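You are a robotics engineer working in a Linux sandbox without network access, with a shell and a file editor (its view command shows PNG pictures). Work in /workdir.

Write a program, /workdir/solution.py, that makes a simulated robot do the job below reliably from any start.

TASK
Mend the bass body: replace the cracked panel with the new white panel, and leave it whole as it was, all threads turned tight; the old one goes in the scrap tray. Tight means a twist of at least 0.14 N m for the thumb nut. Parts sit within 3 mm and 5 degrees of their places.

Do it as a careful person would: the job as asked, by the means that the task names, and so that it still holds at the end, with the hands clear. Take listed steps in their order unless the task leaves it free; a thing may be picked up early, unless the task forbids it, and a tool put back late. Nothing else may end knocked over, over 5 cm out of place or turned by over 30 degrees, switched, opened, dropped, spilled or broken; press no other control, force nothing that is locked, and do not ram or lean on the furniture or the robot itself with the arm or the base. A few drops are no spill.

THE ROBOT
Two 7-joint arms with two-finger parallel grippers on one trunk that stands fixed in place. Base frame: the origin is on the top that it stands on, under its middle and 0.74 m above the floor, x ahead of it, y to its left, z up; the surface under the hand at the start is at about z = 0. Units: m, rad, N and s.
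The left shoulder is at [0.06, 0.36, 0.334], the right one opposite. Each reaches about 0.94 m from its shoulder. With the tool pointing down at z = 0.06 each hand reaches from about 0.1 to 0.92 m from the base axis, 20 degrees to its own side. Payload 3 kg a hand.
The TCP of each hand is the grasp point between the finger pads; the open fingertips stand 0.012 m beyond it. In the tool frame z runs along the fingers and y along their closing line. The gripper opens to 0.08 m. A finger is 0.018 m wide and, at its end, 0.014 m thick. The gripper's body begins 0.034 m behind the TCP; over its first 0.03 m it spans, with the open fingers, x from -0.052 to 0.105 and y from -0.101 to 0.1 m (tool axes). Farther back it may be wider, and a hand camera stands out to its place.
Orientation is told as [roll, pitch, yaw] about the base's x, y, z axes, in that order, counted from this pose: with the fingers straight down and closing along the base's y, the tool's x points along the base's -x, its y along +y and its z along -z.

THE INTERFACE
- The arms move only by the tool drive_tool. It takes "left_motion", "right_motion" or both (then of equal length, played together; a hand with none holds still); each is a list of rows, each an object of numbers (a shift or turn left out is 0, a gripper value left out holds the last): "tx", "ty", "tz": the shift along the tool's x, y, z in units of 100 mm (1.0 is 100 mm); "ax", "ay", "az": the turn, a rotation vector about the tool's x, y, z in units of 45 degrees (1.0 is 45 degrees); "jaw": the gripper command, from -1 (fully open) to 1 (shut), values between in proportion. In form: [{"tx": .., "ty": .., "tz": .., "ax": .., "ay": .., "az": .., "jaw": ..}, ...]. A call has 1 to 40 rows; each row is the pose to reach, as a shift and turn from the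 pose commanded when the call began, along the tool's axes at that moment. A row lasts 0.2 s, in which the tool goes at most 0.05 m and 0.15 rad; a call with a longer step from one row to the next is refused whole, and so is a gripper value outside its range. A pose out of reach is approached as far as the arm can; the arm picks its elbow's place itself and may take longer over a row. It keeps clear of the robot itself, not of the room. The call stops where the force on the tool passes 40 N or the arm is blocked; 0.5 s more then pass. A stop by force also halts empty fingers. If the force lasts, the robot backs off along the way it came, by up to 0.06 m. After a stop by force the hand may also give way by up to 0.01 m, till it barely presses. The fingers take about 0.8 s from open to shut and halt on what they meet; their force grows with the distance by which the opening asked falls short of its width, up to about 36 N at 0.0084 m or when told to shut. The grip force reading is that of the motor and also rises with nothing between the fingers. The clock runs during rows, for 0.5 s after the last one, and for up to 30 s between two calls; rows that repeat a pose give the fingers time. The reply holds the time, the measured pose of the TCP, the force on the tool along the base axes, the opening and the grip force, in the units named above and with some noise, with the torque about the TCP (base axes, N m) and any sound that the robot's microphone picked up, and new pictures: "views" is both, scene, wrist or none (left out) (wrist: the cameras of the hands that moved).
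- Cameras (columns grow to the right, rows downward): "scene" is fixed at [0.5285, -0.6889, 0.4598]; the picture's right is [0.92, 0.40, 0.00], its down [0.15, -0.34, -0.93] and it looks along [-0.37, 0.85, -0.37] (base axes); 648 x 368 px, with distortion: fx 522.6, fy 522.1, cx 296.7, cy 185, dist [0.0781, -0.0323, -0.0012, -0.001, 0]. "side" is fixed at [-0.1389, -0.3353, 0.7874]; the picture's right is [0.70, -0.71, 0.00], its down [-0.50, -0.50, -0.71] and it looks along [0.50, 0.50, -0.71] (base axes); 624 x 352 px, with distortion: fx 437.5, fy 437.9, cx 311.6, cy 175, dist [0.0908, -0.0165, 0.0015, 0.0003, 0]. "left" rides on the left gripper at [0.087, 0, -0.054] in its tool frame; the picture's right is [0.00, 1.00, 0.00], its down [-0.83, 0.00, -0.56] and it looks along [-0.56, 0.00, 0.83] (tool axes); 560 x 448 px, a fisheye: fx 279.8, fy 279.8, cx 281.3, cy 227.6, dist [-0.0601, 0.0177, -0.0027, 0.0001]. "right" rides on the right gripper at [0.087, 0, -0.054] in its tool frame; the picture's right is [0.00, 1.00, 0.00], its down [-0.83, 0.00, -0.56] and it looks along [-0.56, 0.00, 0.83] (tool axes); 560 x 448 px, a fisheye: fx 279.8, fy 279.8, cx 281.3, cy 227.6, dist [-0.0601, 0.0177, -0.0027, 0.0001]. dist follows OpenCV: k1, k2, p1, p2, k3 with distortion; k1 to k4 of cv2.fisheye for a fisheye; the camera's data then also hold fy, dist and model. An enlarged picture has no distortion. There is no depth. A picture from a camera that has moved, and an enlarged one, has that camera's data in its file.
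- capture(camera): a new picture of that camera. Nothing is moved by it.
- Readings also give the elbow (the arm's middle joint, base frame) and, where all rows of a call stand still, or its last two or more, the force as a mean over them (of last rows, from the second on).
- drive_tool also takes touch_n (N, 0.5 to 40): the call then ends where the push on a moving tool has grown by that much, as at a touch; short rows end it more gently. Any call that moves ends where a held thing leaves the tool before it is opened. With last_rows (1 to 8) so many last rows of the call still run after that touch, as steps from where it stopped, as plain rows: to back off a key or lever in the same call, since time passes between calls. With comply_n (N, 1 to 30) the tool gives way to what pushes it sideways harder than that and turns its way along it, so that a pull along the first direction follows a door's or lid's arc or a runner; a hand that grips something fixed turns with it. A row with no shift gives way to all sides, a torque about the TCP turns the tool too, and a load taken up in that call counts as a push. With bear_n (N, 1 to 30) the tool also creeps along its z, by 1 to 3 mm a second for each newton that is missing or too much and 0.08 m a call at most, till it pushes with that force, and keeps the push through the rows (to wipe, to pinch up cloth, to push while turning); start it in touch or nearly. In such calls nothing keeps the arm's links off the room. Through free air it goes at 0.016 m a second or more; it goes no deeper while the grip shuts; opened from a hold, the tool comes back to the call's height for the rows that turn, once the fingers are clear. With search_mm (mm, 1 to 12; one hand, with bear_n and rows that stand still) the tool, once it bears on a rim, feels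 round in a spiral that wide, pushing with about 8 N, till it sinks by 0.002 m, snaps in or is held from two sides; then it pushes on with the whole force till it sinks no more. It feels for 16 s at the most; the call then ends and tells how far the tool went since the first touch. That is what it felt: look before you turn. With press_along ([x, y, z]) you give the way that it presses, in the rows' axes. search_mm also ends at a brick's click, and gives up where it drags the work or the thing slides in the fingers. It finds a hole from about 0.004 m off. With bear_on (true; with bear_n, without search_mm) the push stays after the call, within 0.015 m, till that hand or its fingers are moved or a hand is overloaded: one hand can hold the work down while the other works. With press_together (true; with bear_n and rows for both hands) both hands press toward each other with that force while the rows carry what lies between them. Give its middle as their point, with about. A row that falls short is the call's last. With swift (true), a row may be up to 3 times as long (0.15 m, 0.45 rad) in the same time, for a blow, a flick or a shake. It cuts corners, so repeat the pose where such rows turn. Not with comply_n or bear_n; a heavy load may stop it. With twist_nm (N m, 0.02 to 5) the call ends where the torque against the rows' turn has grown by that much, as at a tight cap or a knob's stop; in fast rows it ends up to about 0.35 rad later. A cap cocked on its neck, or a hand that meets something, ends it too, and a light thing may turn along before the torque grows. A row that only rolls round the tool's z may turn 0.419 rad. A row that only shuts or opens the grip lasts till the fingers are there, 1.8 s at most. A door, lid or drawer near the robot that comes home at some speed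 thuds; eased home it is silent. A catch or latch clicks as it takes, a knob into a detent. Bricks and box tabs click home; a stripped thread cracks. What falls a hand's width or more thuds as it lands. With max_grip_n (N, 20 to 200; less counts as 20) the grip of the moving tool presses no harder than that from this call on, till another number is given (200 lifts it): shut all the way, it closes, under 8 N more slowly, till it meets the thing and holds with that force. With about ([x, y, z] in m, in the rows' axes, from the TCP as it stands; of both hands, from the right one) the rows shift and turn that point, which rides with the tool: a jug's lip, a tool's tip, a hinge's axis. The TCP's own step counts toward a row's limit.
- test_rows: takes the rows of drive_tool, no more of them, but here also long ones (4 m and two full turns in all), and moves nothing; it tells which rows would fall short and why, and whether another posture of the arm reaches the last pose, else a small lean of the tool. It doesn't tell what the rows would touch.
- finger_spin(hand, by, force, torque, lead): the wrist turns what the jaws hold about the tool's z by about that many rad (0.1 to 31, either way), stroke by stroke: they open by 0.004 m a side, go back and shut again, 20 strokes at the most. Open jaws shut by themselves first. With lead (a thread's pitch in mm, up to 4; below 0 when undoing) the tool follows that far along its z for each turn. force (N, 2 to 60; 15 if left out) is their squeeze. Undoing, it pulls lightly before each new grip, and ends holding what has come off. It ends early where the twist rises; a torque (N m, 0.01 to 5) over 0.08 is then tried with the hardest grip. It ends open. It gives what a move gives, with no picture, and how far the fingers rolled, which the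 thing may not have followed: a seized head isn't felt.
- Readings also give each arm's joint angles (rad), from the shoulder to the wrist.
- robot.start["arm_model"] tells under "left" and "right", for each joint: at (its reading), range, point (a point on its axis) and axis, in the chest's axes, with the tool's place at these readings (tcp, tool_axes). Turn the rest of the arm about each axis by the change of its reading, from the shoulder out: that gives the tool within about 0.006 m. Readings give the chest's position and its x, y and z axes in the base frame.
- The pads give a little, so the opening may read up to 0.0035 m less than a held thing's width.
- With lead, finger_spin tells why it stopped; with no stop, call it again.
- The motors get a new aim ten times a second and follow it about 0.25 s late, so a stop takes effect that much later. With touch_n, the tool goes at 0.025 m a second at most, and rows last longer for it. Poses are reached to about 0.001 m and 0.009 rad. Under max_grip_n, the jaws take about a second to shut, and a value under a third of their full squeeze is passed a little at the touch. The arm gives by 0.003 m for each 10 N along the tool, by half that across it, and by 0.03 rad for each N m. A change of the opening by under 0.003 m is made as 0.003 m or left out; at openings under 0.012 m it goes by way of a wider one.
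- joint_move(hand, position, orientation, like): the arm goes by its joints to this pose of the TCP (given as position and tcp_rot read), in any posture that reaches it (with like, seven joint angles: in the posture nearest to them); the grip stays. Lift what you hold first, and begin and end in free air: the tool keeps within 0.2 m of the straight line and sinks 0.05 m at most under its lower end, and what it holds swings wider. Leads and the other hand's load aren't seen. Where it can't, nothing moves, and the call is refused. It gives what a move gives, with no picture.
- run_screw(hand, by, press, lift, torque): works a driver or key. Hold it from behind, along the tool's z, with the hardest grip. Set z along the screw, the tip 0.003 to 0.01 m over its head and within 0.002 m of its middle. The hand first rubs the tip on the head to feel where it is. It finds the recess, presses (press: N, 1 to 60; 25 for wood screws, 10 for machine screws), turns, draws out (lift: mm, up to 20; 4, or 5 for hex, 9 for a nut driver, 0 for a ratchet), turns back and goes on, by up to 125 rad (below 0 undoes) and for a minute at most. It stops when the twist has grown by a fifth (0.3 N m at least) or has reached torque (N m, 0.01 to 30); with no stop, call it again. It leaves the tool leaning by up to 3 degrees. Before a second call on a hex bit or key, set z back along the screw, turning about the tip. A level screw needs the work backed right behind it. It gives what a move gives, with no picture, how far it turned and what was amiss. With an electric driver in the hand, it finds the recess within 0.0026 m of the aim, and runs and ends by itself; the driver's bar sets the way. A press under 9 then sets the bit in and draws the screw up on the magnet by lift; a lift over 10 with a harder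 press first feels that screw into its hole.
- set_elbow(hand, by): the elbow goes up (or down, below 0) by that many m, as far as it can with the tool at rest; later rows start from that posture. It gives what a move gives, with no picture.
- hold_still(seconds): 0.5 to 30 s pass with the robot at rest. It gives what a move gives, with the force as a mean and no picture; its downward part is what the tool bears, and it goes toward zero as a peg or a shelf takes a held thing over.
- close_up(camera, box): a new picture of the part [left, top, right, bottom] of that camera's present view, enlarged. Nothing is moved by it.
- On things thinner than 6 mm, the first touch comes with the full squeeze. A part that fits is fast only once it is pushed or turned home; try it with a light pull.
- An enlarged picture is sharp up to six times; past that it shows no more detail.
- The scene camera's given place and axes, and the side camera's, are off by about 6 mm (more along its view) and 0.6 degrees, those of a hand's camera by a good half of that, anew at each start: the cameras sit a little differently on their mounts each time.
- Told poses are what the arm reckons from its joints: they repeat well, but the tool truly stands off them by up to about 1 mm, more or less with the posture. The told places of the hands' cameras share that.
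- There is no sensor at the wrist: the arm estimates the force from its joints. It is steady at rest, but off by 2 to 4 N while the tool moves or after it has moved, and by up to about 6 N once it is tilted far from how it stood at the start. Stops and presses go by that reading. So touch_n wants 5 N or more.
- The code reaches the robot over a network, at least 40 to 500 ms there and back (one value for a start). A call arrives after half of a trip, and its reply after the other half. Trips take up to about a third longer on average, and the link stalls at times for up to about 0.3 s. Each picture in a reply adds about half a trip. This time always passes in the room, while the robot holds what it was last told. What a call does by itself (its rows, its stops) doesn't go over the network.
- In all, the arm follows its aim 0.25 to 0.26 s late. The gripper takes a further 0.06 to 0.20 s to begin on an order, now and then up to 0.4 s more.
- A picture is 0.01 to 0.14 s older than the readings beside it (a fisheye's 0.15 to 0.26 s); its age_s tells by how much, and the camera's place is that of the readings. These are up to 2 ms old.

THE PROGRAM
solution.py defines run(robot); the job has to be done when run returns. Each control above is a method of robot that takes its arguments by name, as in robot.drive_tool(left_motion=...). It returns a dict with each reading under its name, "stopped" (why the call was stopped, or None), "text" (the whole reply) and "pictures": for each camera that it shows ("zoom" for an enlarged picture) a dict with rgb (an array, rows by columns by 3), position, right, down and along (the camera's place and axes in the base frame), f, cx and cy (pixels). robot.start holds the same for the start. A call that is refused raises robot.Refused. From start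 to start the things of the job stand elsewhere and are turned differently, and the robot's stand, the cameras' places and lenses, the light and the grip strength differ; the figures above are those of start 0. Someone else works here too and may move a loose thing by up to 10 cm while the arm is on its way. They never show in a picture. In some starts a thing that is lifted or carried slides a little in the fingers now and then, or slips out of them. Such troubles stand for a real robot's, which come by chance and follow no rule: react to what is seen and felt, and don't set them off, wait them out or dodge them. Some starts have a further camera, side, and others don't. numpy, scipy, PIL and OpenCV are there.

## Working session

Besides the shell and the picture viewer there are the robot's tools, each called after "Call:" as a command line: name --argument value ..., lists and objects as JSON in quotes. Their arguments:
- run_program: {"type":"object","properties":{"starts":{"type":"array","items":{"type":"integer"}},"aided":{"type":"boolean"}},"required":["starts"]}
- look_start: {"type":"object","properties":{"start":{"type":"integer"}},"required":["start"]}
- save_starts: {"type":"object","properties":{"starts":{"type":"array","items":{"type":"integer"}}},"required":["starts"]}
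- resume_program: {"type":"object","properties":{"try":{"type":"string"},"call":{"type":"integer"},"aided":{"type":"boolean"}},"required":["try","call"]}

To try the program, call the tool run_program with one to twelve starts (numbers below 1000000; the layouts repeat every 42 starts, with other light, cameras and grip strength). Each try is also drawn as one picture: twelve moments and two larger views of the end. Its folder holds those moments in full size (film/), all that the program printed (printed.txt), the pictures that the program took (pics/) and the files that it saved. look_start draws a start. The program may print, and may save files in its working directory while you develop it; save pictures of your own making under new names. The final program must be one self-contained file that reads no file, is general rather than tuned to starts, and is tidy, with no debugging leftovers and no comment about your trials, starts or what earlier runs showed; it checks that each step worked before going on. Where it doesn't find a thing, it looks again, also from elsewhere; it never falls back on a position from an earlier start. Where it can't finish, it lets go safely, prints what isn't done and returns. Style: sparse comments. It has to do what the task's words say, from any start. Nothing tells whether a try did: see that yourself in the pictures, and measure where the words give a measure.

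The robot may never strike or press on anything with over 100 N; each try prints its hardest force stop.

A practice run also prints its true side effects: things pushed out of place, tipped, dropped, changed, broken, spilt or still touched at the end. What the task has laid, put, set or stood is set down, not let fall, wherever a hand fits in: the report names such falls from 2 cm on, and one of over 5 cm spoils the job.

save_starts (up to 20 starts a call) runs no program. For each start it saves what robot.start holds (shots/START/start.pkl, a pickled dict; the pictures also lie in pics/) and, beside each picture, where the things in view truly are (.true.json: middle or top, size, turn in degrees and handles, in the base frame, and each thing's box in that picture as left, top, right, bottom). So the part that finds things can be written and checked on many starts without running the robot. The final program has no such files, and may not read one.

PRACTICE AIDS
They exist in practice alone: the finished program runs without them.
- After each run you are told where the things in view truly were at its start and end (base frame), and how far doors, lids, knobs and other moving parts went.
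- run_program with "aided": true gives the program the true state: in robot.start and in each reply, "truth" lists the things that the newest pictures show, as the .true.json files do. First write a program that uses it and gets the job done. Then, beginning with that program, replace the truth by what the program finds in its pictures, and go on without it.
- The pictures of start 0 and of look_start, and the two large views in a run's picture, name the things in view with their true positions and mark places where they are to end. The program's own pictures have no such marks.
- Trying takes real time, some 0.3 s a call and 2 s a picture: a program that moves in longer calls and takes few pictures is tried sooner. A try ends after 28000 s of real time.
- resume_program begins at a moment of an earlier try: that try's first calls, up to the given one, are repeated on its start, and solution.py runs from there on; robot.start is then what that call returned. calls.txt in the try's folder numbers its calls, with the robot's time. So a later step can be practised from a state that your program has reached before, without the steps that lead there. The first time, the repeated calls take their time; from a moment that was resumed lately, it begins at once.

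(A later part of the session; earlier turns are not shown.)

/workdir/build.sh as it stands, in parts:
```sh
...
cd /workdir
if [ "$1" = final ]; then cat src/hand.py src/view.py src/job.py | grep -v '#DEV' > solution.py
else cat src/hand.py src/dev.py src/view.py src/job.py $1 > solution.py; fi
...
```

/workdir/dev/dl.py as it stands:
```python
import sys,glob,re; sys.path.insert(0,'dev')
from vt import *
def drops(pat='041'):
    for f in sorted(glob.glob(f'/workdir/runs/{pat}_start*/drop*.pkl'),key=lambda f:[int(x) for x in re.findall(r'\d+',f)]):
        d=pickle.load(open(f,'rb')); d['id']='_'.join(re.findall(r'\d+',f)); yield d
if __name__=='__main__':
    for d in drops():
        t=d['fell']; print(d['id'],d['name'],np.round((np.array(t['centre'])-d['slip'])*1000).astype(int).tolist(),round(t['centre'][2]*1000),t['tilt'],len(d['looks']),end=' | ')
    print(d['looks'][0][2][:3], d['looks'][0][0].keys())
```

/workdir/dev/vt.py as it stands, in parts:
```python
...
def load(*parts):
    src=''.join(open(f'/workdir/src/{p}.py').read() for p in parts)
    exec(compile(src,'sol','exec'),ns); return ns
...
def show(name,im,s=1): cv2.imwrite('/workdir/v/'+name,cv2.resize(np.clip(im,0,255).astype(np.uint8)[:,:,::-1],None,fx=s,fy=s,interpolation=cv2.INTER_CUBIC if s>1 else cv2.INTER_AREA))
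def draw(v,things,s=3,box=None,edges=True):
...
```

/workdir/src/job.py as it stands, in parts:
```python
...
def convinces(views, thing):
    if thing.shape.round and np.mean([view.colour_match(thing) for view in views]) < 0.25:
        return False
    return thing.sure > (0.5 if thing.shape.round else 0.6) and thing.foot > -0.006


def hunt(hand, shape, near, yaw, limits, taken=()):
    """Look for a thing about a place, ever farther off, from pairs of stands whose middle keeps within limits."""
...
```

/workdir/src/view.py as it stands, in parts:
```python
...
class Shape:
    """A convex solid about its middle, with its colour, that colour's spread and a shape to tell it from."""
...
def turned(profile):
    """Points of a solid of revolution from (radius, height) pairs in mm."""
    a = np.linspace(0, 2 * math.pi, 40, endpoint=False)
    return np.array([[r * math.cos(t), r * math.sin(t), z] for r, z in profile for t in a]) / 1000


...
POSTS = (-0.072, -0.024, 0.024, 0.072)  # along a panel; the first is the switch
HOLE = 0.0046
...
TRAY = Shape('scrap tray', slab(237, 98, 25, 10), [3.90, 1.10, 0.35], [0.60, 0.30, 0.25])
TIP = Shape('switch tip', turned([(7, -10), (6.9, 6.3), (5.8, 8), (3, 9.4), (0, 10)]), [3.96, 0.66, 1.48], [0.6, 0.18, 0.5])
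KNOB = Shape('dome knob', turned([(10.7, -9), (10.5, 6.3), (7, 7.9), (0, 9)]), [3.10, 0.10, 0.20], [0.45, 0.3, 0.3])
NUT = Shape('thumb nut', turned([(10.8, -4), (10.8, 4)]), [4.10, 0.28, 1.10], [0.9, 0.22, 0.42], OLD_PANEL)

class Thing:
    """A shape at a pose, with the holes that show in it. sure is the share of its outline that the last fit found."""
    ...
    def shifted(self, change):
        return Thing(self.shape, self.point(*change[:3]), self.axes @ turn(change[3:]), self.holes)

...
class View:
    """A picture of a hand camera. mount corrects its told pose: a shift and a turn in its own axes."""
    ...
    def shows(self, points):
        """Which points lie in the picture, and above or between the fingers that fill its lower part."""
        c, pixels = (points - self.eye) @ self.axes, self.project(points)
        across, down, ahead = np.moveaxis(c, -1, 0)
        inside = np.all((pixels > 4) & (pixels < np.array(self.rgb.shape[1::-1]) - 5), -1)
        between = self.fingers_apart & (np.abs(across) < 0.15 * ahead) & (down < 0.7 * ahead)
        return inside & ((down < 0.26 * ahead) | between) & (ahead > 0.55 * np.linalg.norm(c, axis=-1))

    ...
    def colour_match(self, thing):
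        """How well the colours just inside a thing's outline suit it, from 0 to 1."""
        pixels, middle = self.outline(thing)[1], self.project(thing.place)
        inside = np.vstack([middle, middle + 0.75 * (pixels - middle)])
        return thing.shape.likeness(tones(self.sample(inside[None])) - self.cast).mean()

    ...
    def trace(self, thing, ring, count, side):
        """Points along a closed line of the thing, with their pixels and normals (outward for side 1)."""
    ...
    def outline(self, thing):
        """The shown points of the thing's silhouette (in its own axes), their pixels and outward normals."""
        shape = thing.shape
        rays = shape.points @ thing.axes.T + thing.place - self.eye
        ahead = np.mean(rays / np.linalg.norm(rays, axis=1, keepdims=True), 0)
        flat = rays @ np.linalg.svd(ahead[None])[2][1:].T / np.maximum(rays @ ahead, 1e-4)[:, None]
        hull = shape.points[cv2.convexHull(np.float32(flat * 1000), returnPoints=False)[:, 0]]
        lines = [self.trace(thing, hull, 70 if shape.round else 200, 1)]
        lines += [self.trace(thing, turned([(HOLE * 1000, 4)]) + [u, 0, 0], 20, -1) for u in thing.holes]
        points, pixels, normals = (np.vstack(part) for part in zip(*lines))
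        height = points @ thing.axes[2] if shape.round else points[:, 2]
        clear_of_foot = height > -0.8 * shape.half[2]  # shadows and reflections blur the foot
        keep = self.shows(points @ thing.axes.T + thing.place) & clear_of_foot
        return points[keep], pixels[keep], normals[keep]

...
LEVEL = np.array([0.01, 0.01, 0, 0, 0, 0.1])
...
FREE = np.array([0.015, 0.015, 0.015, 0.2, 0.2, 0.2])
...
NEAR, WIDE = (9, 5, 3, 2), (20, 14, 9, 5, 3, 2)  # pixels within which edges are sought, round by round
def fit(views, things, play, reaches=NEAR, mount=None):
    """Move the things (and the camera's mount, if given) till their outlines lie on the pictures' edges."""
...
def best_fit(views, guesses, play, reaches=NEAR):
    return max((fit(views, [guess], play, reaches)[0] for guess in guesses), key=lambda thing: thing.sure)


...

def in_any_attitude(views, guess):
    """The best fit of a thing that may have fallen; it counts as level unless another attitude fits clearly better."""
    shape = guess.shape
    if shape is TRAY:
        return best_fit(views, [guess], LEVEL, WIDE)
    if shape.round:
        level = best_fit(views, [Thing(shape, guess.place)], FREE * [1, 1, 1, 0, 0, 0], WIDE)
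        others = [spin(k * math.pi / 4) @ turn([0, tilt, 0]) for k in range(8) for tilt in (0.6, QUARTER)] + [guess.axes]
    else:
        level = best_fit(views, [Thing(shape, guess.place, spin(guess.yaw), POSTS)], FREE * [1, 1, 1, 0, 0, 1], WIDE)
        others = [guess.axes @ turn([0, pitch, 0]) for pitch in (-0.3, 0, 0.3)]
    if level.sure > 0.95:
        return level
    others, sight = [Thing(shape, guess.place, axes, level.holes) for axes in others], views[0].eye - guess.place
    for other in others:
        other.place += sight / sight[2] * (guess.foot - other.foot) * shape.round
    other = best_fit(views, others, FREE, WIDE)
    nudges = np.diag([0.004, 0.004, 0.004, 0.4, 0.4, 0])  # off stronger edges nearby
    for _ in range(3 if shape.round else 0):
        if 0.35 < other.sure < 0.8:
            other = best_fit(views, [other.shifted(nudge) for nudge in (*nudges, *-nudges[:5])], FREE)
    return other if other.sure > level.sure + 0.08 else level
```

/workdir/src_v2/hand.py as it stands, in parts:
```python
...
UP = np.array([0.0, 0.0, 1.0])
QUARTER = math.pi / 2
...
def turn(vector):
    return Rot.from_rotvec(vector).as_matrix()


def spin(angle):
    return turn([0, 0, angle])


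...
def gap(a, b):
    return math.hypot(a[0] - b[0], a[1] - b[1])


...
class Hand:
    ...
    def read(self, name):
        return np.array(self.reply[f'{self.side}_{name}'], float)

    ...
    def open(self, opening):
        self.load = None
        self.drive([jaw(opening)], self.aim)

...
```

```bash
cd /workdir && cat > dev/ev9.py <<'EOF'
import sys,os; sys.path.insert(0,'dev')
from dl import *
S=load('hand','view'); S['log']=lambda *a:None
globals().update({k:v for k,v in S.items() if not k.startswith('__')})
SH={s.name:s for s in (TIP,KNOB,NUT)}
rows=[]
for a in sys.argv[1:]:
    run,s,n=a.split(':'); d=pickle.load(open(f'runs/{run}_start{s}/drop{n}.pkl','rb')); c=np.array(d['fell']['centre']); sh=SH[d['name']]
    vs=[View(p,d['mount'],fa) for p,fa,T in d['looks']]
    use=vs[:4]
    th=best_fit(use,[Thing(sh,c,spin(k*math.pi/8)@turn([0,np.radians(d['fell']['tilt']),0])) for k in range(16)],FREE*[.05,.05,.05,.2,.2,.2],(4,3,2))
    print(a,round(th.sure,2),np.degrees(th.tilt).round(),((th.place-c)*1000).round(1),[round(float(v.colour_match(th)),2) for v in use],[round(float(fit([v],[th],FREE*.01,(2,))[0].sure),2) for v in use])
    rows.append(np.hstack([draw(v,[th],3,40) for v in use]))
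show('m.png',np.vstack(rows))
EOF
python3 dev/ev9.py 044:101:7 044:105:7 041:107:5 044:105:17
```

```text
044:101:7 0.51 90.0 [0.1 0.1 0.4] [0.44, 0.34, 0.41, 0.36] [0.52, 0.48, 0.38, 0.44]
044:105:7 0.45 91.0 [ 0.3  0.5 -0.1] [0.37, 0.32, 0.31, 0.31] [0.48, 0.4, 0.42, 0.34]
041:107:5 0.4 89.0 [-0.1  0.3  0.3] [0.38, 0.26, 0.33, 0.38] [0.46, 0.42, 0.36, 0.26]
044:105:17 0.72 91.0 [-0.5  0.5 -0.3] [0.53, 0.55, 0.56, 0.54] [0.69, 0.71, 0.79, 0.73]
```

View /workdir/v/m.png

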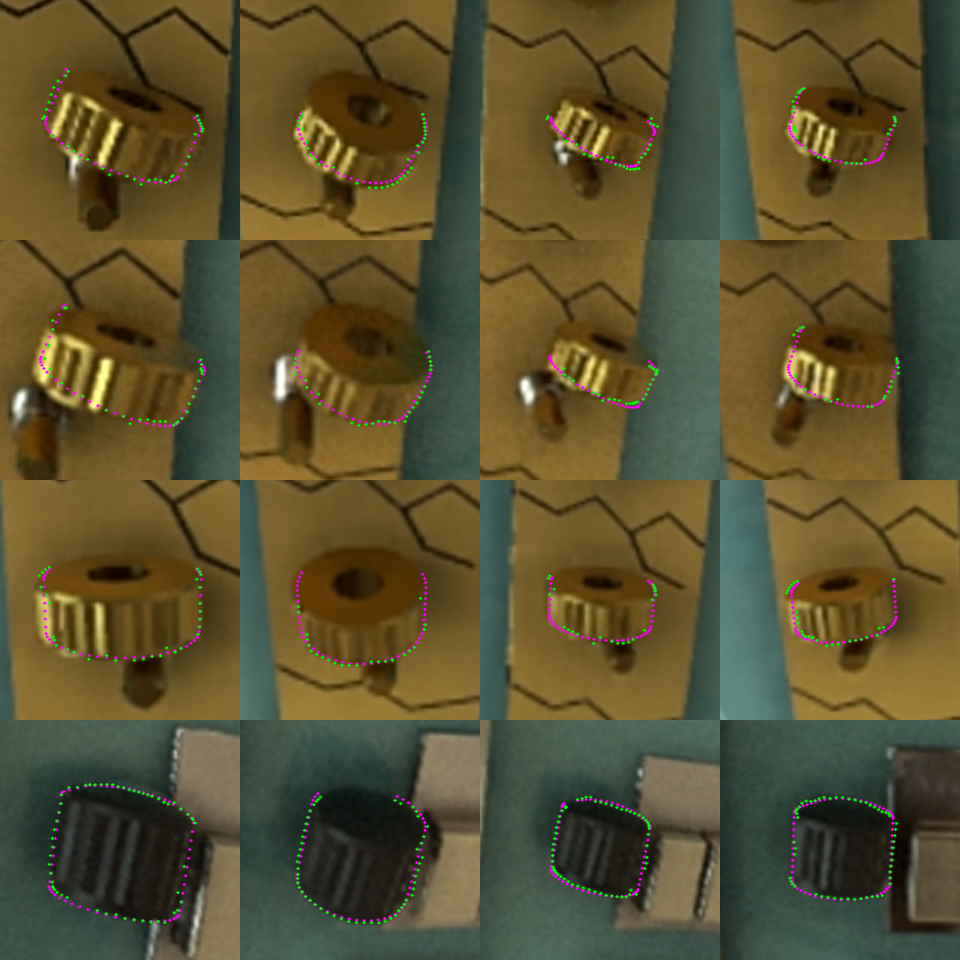

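```bash
cd /workdir && python3 - <<'EOF'
p='src/view.py'; s=open(p).read()
a='''        height = points @ thing.axes[2] if shape.round else points[:, 2]
        clear_of_foot = height > -0.8 * shape.half[2]  # shadows and reflections blur the foot
'''
assert a in s
s=s.replace(a,'''        up = thing.axes[2] if shape.round else UP
        clear_of_foot = points @ up > np.min(shape.points @ up) + 0.2 * shape.half[2]  # shadows and reflections blur the foot
''')
open(p,'w').write(s)
EOF
python3 dev/ev9.py 044:101:7 044:105:7 041:107:5 044:105:17
cat > dev/ev10.py <<'EOF'
import sys,os,time; sys.path.insert(0,'dev')
from dl import *
from multiprocessing import Pool
S=load('hand','view','job'); S['log']=lambda *a:None; S['seen']=lambda *a:None
globals().update({k:v for k,v in S.items() if not k.startswith('__')})
SH={s.name:s for s in (TIP,KNOB,NUT)}
class H:
    aim=np.array([0,0,0.1,0,0,0])
    def __init__(s,v): s.v=list(v); s.n=0
    def reaches(s,p): s.n+=1; return s.n==1
    def upright(s,z): return None
    def move(s,*a): pass
    def look(s,*a): return s.v.pop(0)
def one(d):
    if len(d['looks'])<7: return
    vs=[View(p,d['mount'],fa) for p,fa,T in d['looks']]
    if vs[2].eye[2]<0.2: return
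    sh=SH[d['name']]; t=d['fell']; c=np.array(t['centre'])
    if d['id'].startswith('041') and (sh is KNOB and abs(c[2]-.071)<.002 and t['tilt']==0 or d['id'] in ('041_104_10','041_116_4','041_107_6')): return
    if len(sys.argv)>2 and sys.argv[1]=='hard' and t['tilt'] in (0,180): return
    T=[np.array(k['centre']) for k in d['looks'][2][2] if k['name'] in SH]
    T.sort(key=lambda p:np.linalg.norm(p-c)); t0=time.time()
    try: g=hunt(H(vs[2:4]),sh,d['slip'],-QUARTER,((0,-1),(1,1)),T[1:])
    except Trouble: return d['id'],sh.name[-4:],t['tilt'],0,99,0,0,99,0,0
    close=[v for v in vs[4:7] if v.eye[2]<0.2 and v.shows(c)]
    th=in_any_attitude(close,g) if len(close)>=2 and gap(close[0].eye,c)<0.025 else g
    tt=t['tilt']; ft=np.degrees(th.tilt)
    if sh is NUT or tt==180: tt,ft=min(tt,180-tt),min(ft,180-ft)
    e=lambda k:round(float(np.linalg.norm(k.place-c))*1000,1)
    return d['id'],sh.name[-4:],tt,round(float(g.sure),2),e(g),round(float(th.sure),2),round(ft),e(th),round(time.time()-t0),th is g
if __name__=='__main__':
    with Pool(2) as p:
        R=[r for pat in sys.argv[1:] if pat!='hard' for r in p.imap(one,drops(pat)) if r]
    print(len(R),'median err',np.median([r[7] for r in R]),'sure',np.percentile([r[5] for r in R],[0,5,25,50]))
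    print('id shape tilt | hunt sure err | close sure tilt err')
    for r in R:
        if r[5]<0.56 or r[7]>2.5 or abs(r[2]-r[6])>14: print(*r)
EOF
time OMP_NUM_THREADS=1 OPENBLAS_NUM_THREADS=1 python3 dev/ev10.py hard 041 043 044
```

```text
044:101:7 0.52 90.0 [ 0.1 -0.   0.6] [0.52, 0.26, 0.48, 0.38] [0.61, 0.51, 0.54, 0.48]
044:105:7 0.49 90.0 [ 0.3  0.8 -0.3] [0.38, 0.31, 0.33, 0.34] [0.45, 0.54, 0.48, 0.52]
041:107:5 0.5 89.0 [-0.3  0.4  0.3] [0.45, 0.19, 0.37, 0.42] [0.66, 0.41, 0.44, 0.5]
044:105:17 0.71 91.0 [-0.5  0.5 -0.2] [0.53, 0.53, 0.56, 0.54] [0.67, 0.7, 0.84, 0.73]
106 median err 0.9 sure [0.     0.5725 0.6825 0.77  ]
id shape tilt | hunt sure err | close sure tilt err
041_104_4 knob 88 0.94 1.2 0.57 91 2.9 3 False
041_104_6  nut 90 0.85 2.3 0.53 89 1.7 7 False
041_107_5  nut 90 0.53 12.0 0.53 68 12.0 19 True
041_119_3 knob 88 0.75 5.3 0.61 85 3.5 21 False
043_104_17 knob 90 0.75 2.9 0.67 86 3.1 17 False
044_101_7  nut 90 0.54 8.3 0.39 89 5.9 22 False
044_105_1  tip 15 0.83 20.9 0.91 89 21.6 7 False
044_110_4 knob 88 0.93 1.5 0.73 91 3.1 3 False
044_110_12  nut 90 0 99 0 0 99 0 0
044_118_5 knob 11 0.63 139.1 0.63 5 139.1 17 True
044_119_5 knob 88 0.77 2.8 0.64 77 4.5 21 False
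044_120_4 knob 30 0 99 0 0 99 0 0
real	7m23.065s
user	13m59.751s
sys	0m8.865s
```

```bash
cd /workdir && cp src/view.py /tmp/view_a.py && python3 - <<'EOF'
p='src/view.py'; s=open(p).read()
a='''        lines += [self.trace(thing, turned([(HOLE * 1000, 4)]) + [u, 0, 0], 20, -1) for u in thing.holes]
'''
assert a in s
s=s.replace(a,'''        facing = -ahead @ thing.axes[:, 2]
        if abs(facing) > 0.3:
            ring = turned([(HOLE * 1000, math.copysign(4, facing))])
            lines += [self.trace(thing, ring + [u, 0, 0], 20, -1) for u in thing.holes]
''')
a='''        others = [spin(k * math.pi / 4)'''
s=s.replace('''    others, sight = [Thing(shape, guess.place, axes, level.holes) for axes in others]''','''    holes = (0,) if shape is NUT else level.holes
    others, sight = [Thing(shape, guess.place, axes, holes) for axes in others]''')
open(p,'w').write(s)
EOF
sed -i 's/Thing(sh,c,spin(k\*math.pi\/8)@turn(\[0,np.radians(d\[.fell.\]\[.tilt.\]),0\]))/Thing(sh,c,spin(k*math.pi\/8)@turn([0,np.radians(d["fell"]["tilt"]),0]),(0,)*(sh is NUT))/' dev/ev9.py; python3 dev/ev9.py 044:101:7 044:105:7 041:107:5 044:110:12; python3 dev/vd.py 044 118:5:0,1,2,3 120:4:0,1,2,3; cp v/m.png v/m2.png;  python3 dev/ev9.py 044:101:7 044:105:7 044:110:12 >/dev/null; python3 -c "
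import cv2,numpy as np
cv2.imwrite('v/m.png',np.vstack([cv2.imread('v/m.png'),cv2.imread('v/m2.png')]))"
```

```text
044:101:7 0.54 90.0 [ 0.  -0.1  0.5] [0.47, 0.25, 0.48, 0.36] [0.65, 0.42, 0.52, 0.53]
044:105:7 0.46 91.0 [ 0.3  0.9 -0.2] [0.38, 0.34, 0.33, 0.35] [0.48, 0.41, 0.52, 0.55]
041:107:5 0.59 90.0 [-0.4  0.5  0.3] [0.49, 0.21, 0.38, 0.43] [0.68, 0.46, 0.6, 0.68]
044:110:12 0.66 90.0 [ 0.1 -0.5  0.6] [0.31, 0.26, 0.24, 0.21] [0.62, 0.69, 0.56, 0.72]
```

View /workdir/v/m.png

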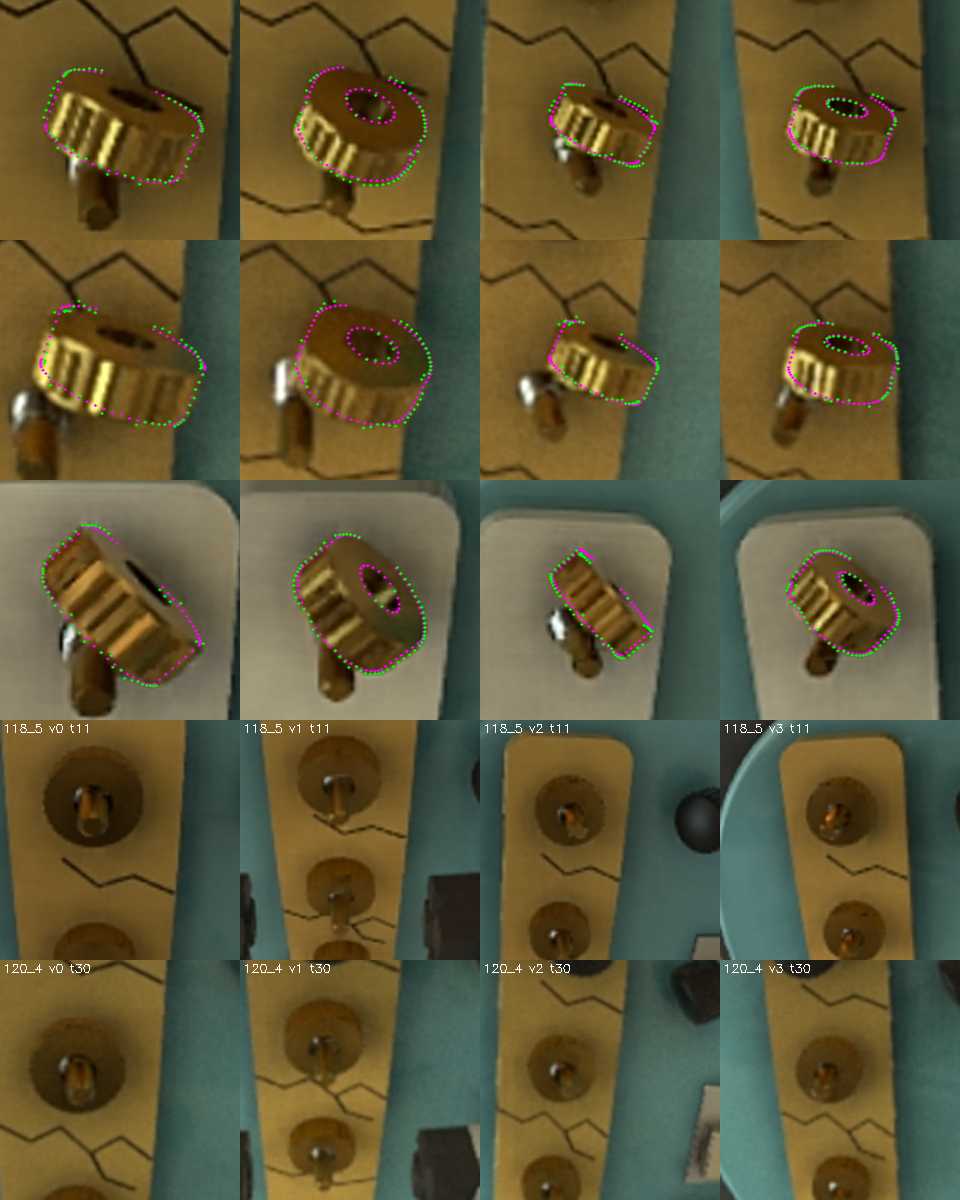

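```bash
cd /workdir && cp /tmp/view_a.py src/view.py && cat > dev/ev11.py <<'EOF'
import sys,os,time; sys.path.insert(0,'dev')
from dl import *
from multiprocessing import Pool
S=load('hand','view','job'); S['log']=lambda *a:None; S['seen']=lambda *a:None
globals().update({k:v for k,v in S.items() if not k.startswith('__')})
SH={s.name:s for s in (TIP,KNOB,NUT)}
def prep(d):
    sh=SH[d['name']]; t=d['fell']; c=np.array(t['centre'])
    if sh is TIP or len(d['looks'])<7: return
    vs=[View(p,d['mount'],fa) for p,fa,T in d['looks'][4:7]]
    if any(v.eye[2]>0.2 or not v.shows(c) for v in vs) or gap(vs[0].eye,c)>0.02: return
    T=min((k for k in d['looks'][5][2] if k['name']==sh.name),key=lambda k:gap(k['centre'],c)); c=np.array(T['centre'])
    th=best_fit(vs,[Thing(sh,c,spin(k*math.pi/8)@turn([0,np.radians(T['tilt']),0])) for k in range(1 if T['tilt'] in (0,180) else 16)],FREE*[.03,.03,.03,.1,.1,.1],(4,3,2))
    return sh.name,T['tilt'],c,th.axes,[(p,d['mount'],fa) for p,fa,T in d['looks'][4:7]]
if __name__=='__main__':
    with Pool(2) as p: R=[r for pat in ('041','043','044') for r in p.imap(prep,drops(pat)) if r]
    pickle.dump(R,open('/tmp/close.pkl','wb')); print(len(R))
EOF
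OMP_NUM_THREADS=1 python3 dev/ev11.py; cat > dev/ev12.py <<'EOF'
import sys,os,time; sys.path.insert(0,'dev')
from dl import *
from multiprocessing import Pool
S=load('hand','view','job'); S['log']=lambda *a:None; S['seen']=lambda *a:None
globals().update({k:v for k,v in S.items() if not k.startswith('__')})
R=[(n,t,c,a,[View(*v) for v in vs]) for n,t,c,a,vs in pickle.load(open('/tmp/close.pkl','rb'))]
def score(arg):
    base,prof=arg; base={'n':NUT,'k':KNOB}[base]
    sh=Shape(base.name,turned(prof),base.colour,base.spread,base.unlike); out={}
    for n,t,c,a,vs in R:
        if n!=sh.name: continue
        th=fit(vs,[Thing(sh,c,a)],FREE*[1,1,1,.3,.3,.3],(5,3,2))[0]
        out.setdefault('up' if t<8 else 'inv' if t>172 else 'lie' if 70<t<110 else 'lean',[]).append((th.sure,th.swell,(th.place[2]-c[2])*1000))
    return str(prof)+' '+' '.join(f"{k}{len(v)} {np.round(np.mean(v,0),2).tolist()}" for k,v in sorted(out.items()))
if __name__=='__main__':
    with Pool(2) as p:
        for r in p.imap(score,eval(sys.argv[1])): print(r)
EOF
OMP_NUM_THREADS=1 python3 dev/ev12.py "[('n',[(10.8,-4),(10.8,4)]),('n',[(11.1,-4),(11.1,4)]),('n',[(11.1,-4.3),(11.1,4.3)]),('n',[(10.5,-4),(11.3,-3),(11.3,3),(10.5,4)]),('n',[(10.7,-4.2),(11.2,-3.5),(11.2,3.5),(10.7,4.2)]),('n',[(11.4,-4),(11.4,4)]),('k',[(10.7,-9),(10.5,6.3),(7,7.9),(0,9)]),('k',[(10.7,-9),(10.7,6.3),(7,7.9),(0,9)]),('k',[(10.7,-9),(10.7,5),(9,7),(5,8.5),(0,9)]),('k',[(10.7,-9),(10.7,7),(7,8.3),(0,9)]),('k',[(10.4,-9),(10.4,6.3),(7,7.9),(0,9)]),('k',[(11,-9),(11,6.3),(7,7.9),(0,9)])]"
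```

```text
129
[(10.8, -4), (10.8, 4)] inv19 [0.87, 0.45, 0.33] lean20 [0.77, 0.46, 0.33] lie13 [0.62, 0.3, 0.81] up28 [0.87, 0.44, 0.58]
[(11.1, -4), (11.1, 4)] inv19 [0.89, 0.05, 0.11] lean20 [0.79, 0.04, 0.26] lie13 [0.64, 0.06, 0.66] up28 [0.88, 0.05, 0.32]
[(11.1, -4.3), (11.1, 4.3)] inv19 [0.89, 0.03, -0.15] lean20 [0.8, -0.1, 0.18] lie13 [0.62, -0.07, 0.42] up28 [0.88, 0.03, 0.06]
[(10.5, -4), (11.3, -3), (11.3, 3), (10.5, 4)] inv19 [0.77, -0.02, 0.48] lean20 [0.73, 0.13, 0.46] lie13 [0.63, 0.22, 0.85] up28 [0.78, 0.03, 0.57]
[(10.7, -4.2), (11.2, -3.5), (11.2, 3.5), (10.7, 4.2)] inv19 [0.85, -0.03, 0.37] lean20 [0.77, 0.11, 0.27] lie13 [0.66, 0.11, 0.7] up28 [0.86, 0.04, 0.43]
[(11.4, -4), (11.4, 4)] inv19 [0.89, -0.36, -0.17] lean20 [0.79, -0.42, 0.26] lie13 [0.62, -0.11, 0.45] up28 [0.88, -0.35, 0.01]
[(10.7, -9), (10.5, 6.3), (7, 7.9), (0, 9)] inv6 [0.76, -0.18, -0.59] lean3 [0.68, -0.16, 0.18] lie31 [0.7, -0.02, 0.49] up9 [0.8, 0.05, -0.18]
[(10.7, -9), (10.7, 6.3), (7, 7.9), (0, 9)] inv6 [0.76, -0.25, -0.46] lean3 [0.62, -0.06, -0.34] lie31 [0.73, -0.02, 0.39] up9 [0.79, -0.12, -0.46]
[(10.7, -9), (10.7, 5), (9, 7), (5, 8.5), (0, 9)] inv6 [0.77, -0.13, -0.64] lean3 [0.62, 0.02, 0.53] lie31 [0.71, 0.12, 0.41] up9 [0.8, -0.14, 0.89]
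[(10.7, -9), (10.7, 7), (7, 8.3), (0, 9)] inv6 [0.77, -0.21, -0.56] lean3 [0.6, -0.13, -0.85] lie31 [0.67, -0.15, 0.07] up9 [0.8, -0.12, -1.15]
[(10.4, -9), (10.4, 6.3), (7, 7.9), (0, 9)] inv6 [0.78, 0.22, -0.16] lean3 [0.65, -0.14, 0.47] lie31 [0.69, 0.03, 0.76] up9 [0.8, 0.15, 0.01]
[(11, -9), (11, 6.3), (7, 7.9), (0, 9)] inv6 [0.73, -0.59, -0.81] lean3 [0.59, -0.26, -0.82] lie31 [0.7, -0.23, 0.2] up9 [0.74, -0.33, -1.11]
```

```bash
cd /workdir && python3 - <<'EOF'
p='src/view.py'; s=open(p).read()
s=s.replace("turned([(10.8, -4), (10.8, 4)])","turned([(11.1, -4), (11.1, 4)])")
i=s.index("def in_any_attitude")
s=s[:i]+'''def in_any_attitude(views, guess):
    """The best fit of a thing that may have fallen; it counts as level unless another attitude fits clearly better."""
    shape = guess.shape

    def merit(thing):
        sunk = guess.foot - 0.003 - thing.foot if shape.round else 0
        return thing.sure - 20 * max(sunk, 0)

    def best(guesses, reaches):
        return max((fit(views, [thing], FREE, reaches)[0] for thing in guesses), key=merit)

    if shape is TRAY:
        return best_fit(views, [guess], LEVEL, WIDE)
    if shape.round:
        level = best_fit(views, [Thing(shape, guess.place)], FREE * [1, 1, 1, 0, 0, 0], WIDE)
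        others = [spin(k * math.pi / 4) @ turn([0, tilt, 0]) for k in range(8) for tilt in (0.6, QUARTER)] + [guess.axes]
    else:
        level = best_fit(views, [Thing(shape, guess.place, spin(guess.yaw), POSTS)], FREE * [1, 1, 1, 0, 0, 1], WIDE)
        others = [guess.axes @ turn([0, pitch, 0]) for pitch in (-0.3, 0, 0.3)]
    if level.sure > 0.95:
        return level
    others, sight = [Thing(shape, guess.place, axes, level.holes) for axes in others], views[0].eye - guess.place
    for other in others:
        other.place += sight / sight[2] * (guess.foot - other.foot) * shape.round
    other = best(others, WIDE)
    if shape.round and 0.35 < other.sure < 0.8:  # stronger edges nearby may have misled the fit
        other = best([other] + others, NEAR)
        nudges = np.diag([0.004, 0.004, 0.004, 0.4, 0.4, 0])
        for _ in range(2):
            other = best([other.shifted(nudge) for nudge in (*nudges, *-nudges[:5])], NEAR)
    return other if merit(other) > merit(level) + 0.08 else level
'''
open(p,'w').write(s)
p='src/job.py'; s=open(p).read()
s=s.replace("for view in views]) < 0.25:","for view in views]) < 0.16:")
open(p,'w').write(s)
p='dev/ev10.py'; s=open(p).read()
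s=s.replace("    T=[np.array","    if os.environ.get('ONLY') and not eval(os.environ['ONLY']): return\n    T=[np.array")
s=s.replace("if r[5]<0.56 or","if os.environ.get('ALL') or r[5]<0.56 or")
open(p,'w').write(s)
EOF
time ALL=1 ONLY="sh is NUT and 50<t['tilt']<130 or d['id'] in ('044_105_17','043_107_17','041_119_3')" OMP_NUM_THREADS=1 python3 dev/ev10.py 041 043 044 | paste - -
```

```text
18 median err 0.95 sure [0.    0.306 0.6   0.63 ]	id shape tilt | hunt sure err | close sure tilt err
041_104_6  nut 90 0.85 2.5 0.53 89 1.4 7 False	041_107_5  nut 90 0 99 0 0 99 0 0
041_119_3 knob 88 0.74 5.4 0.62 85 3.4 21 False	041_122_12  nut 90 0.73 2.7 0.62 90 0.6 23 False
043_107_9  nut 90 0.67 0.5 0.66 87 1.0 27 False	043_107_11  nut 90 0.69 0.8 0.73 88 1.5 24 False
043_107_12  nut 90 0.89 1.9 0.8 89 1.1 2 False	043_107_17 knob 88 0.67 2.9 0.69 90 0.7 17 False
043_113_8  nut 90 0.7 2.4 0.6 88 0.8 23 False	043_113_10  nut 55 0.78 1.3 0.7 54 0.3 24 False
043_116_14  nut 90 0.71 0.6 0.78 90 0.9 23 False	044_101_7  nut 90 0.54 7.8 0.36 77 12.8 28 False
044_105_7  nut 90 0.67 1.1 0.62 88 0.9 26 False	044_105_17 knob 90 0.72 3.5 0.48 99 3.0 18 False
044_107_11  nut 90 0.66 1.6 0.6 87 0.4 26 False	044_110_12  nut 90 0.75 1.6 0.76 88 0.8 24 False
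044_119_9  nut 90 0.81 0.8 0.64 87 1.7 7 False	044_119_14  nut 90 0.89 1.9 0.81 89 0.9 2 False
real	3m11.268s
user	5m45.674s
sys	0m5.713s
```

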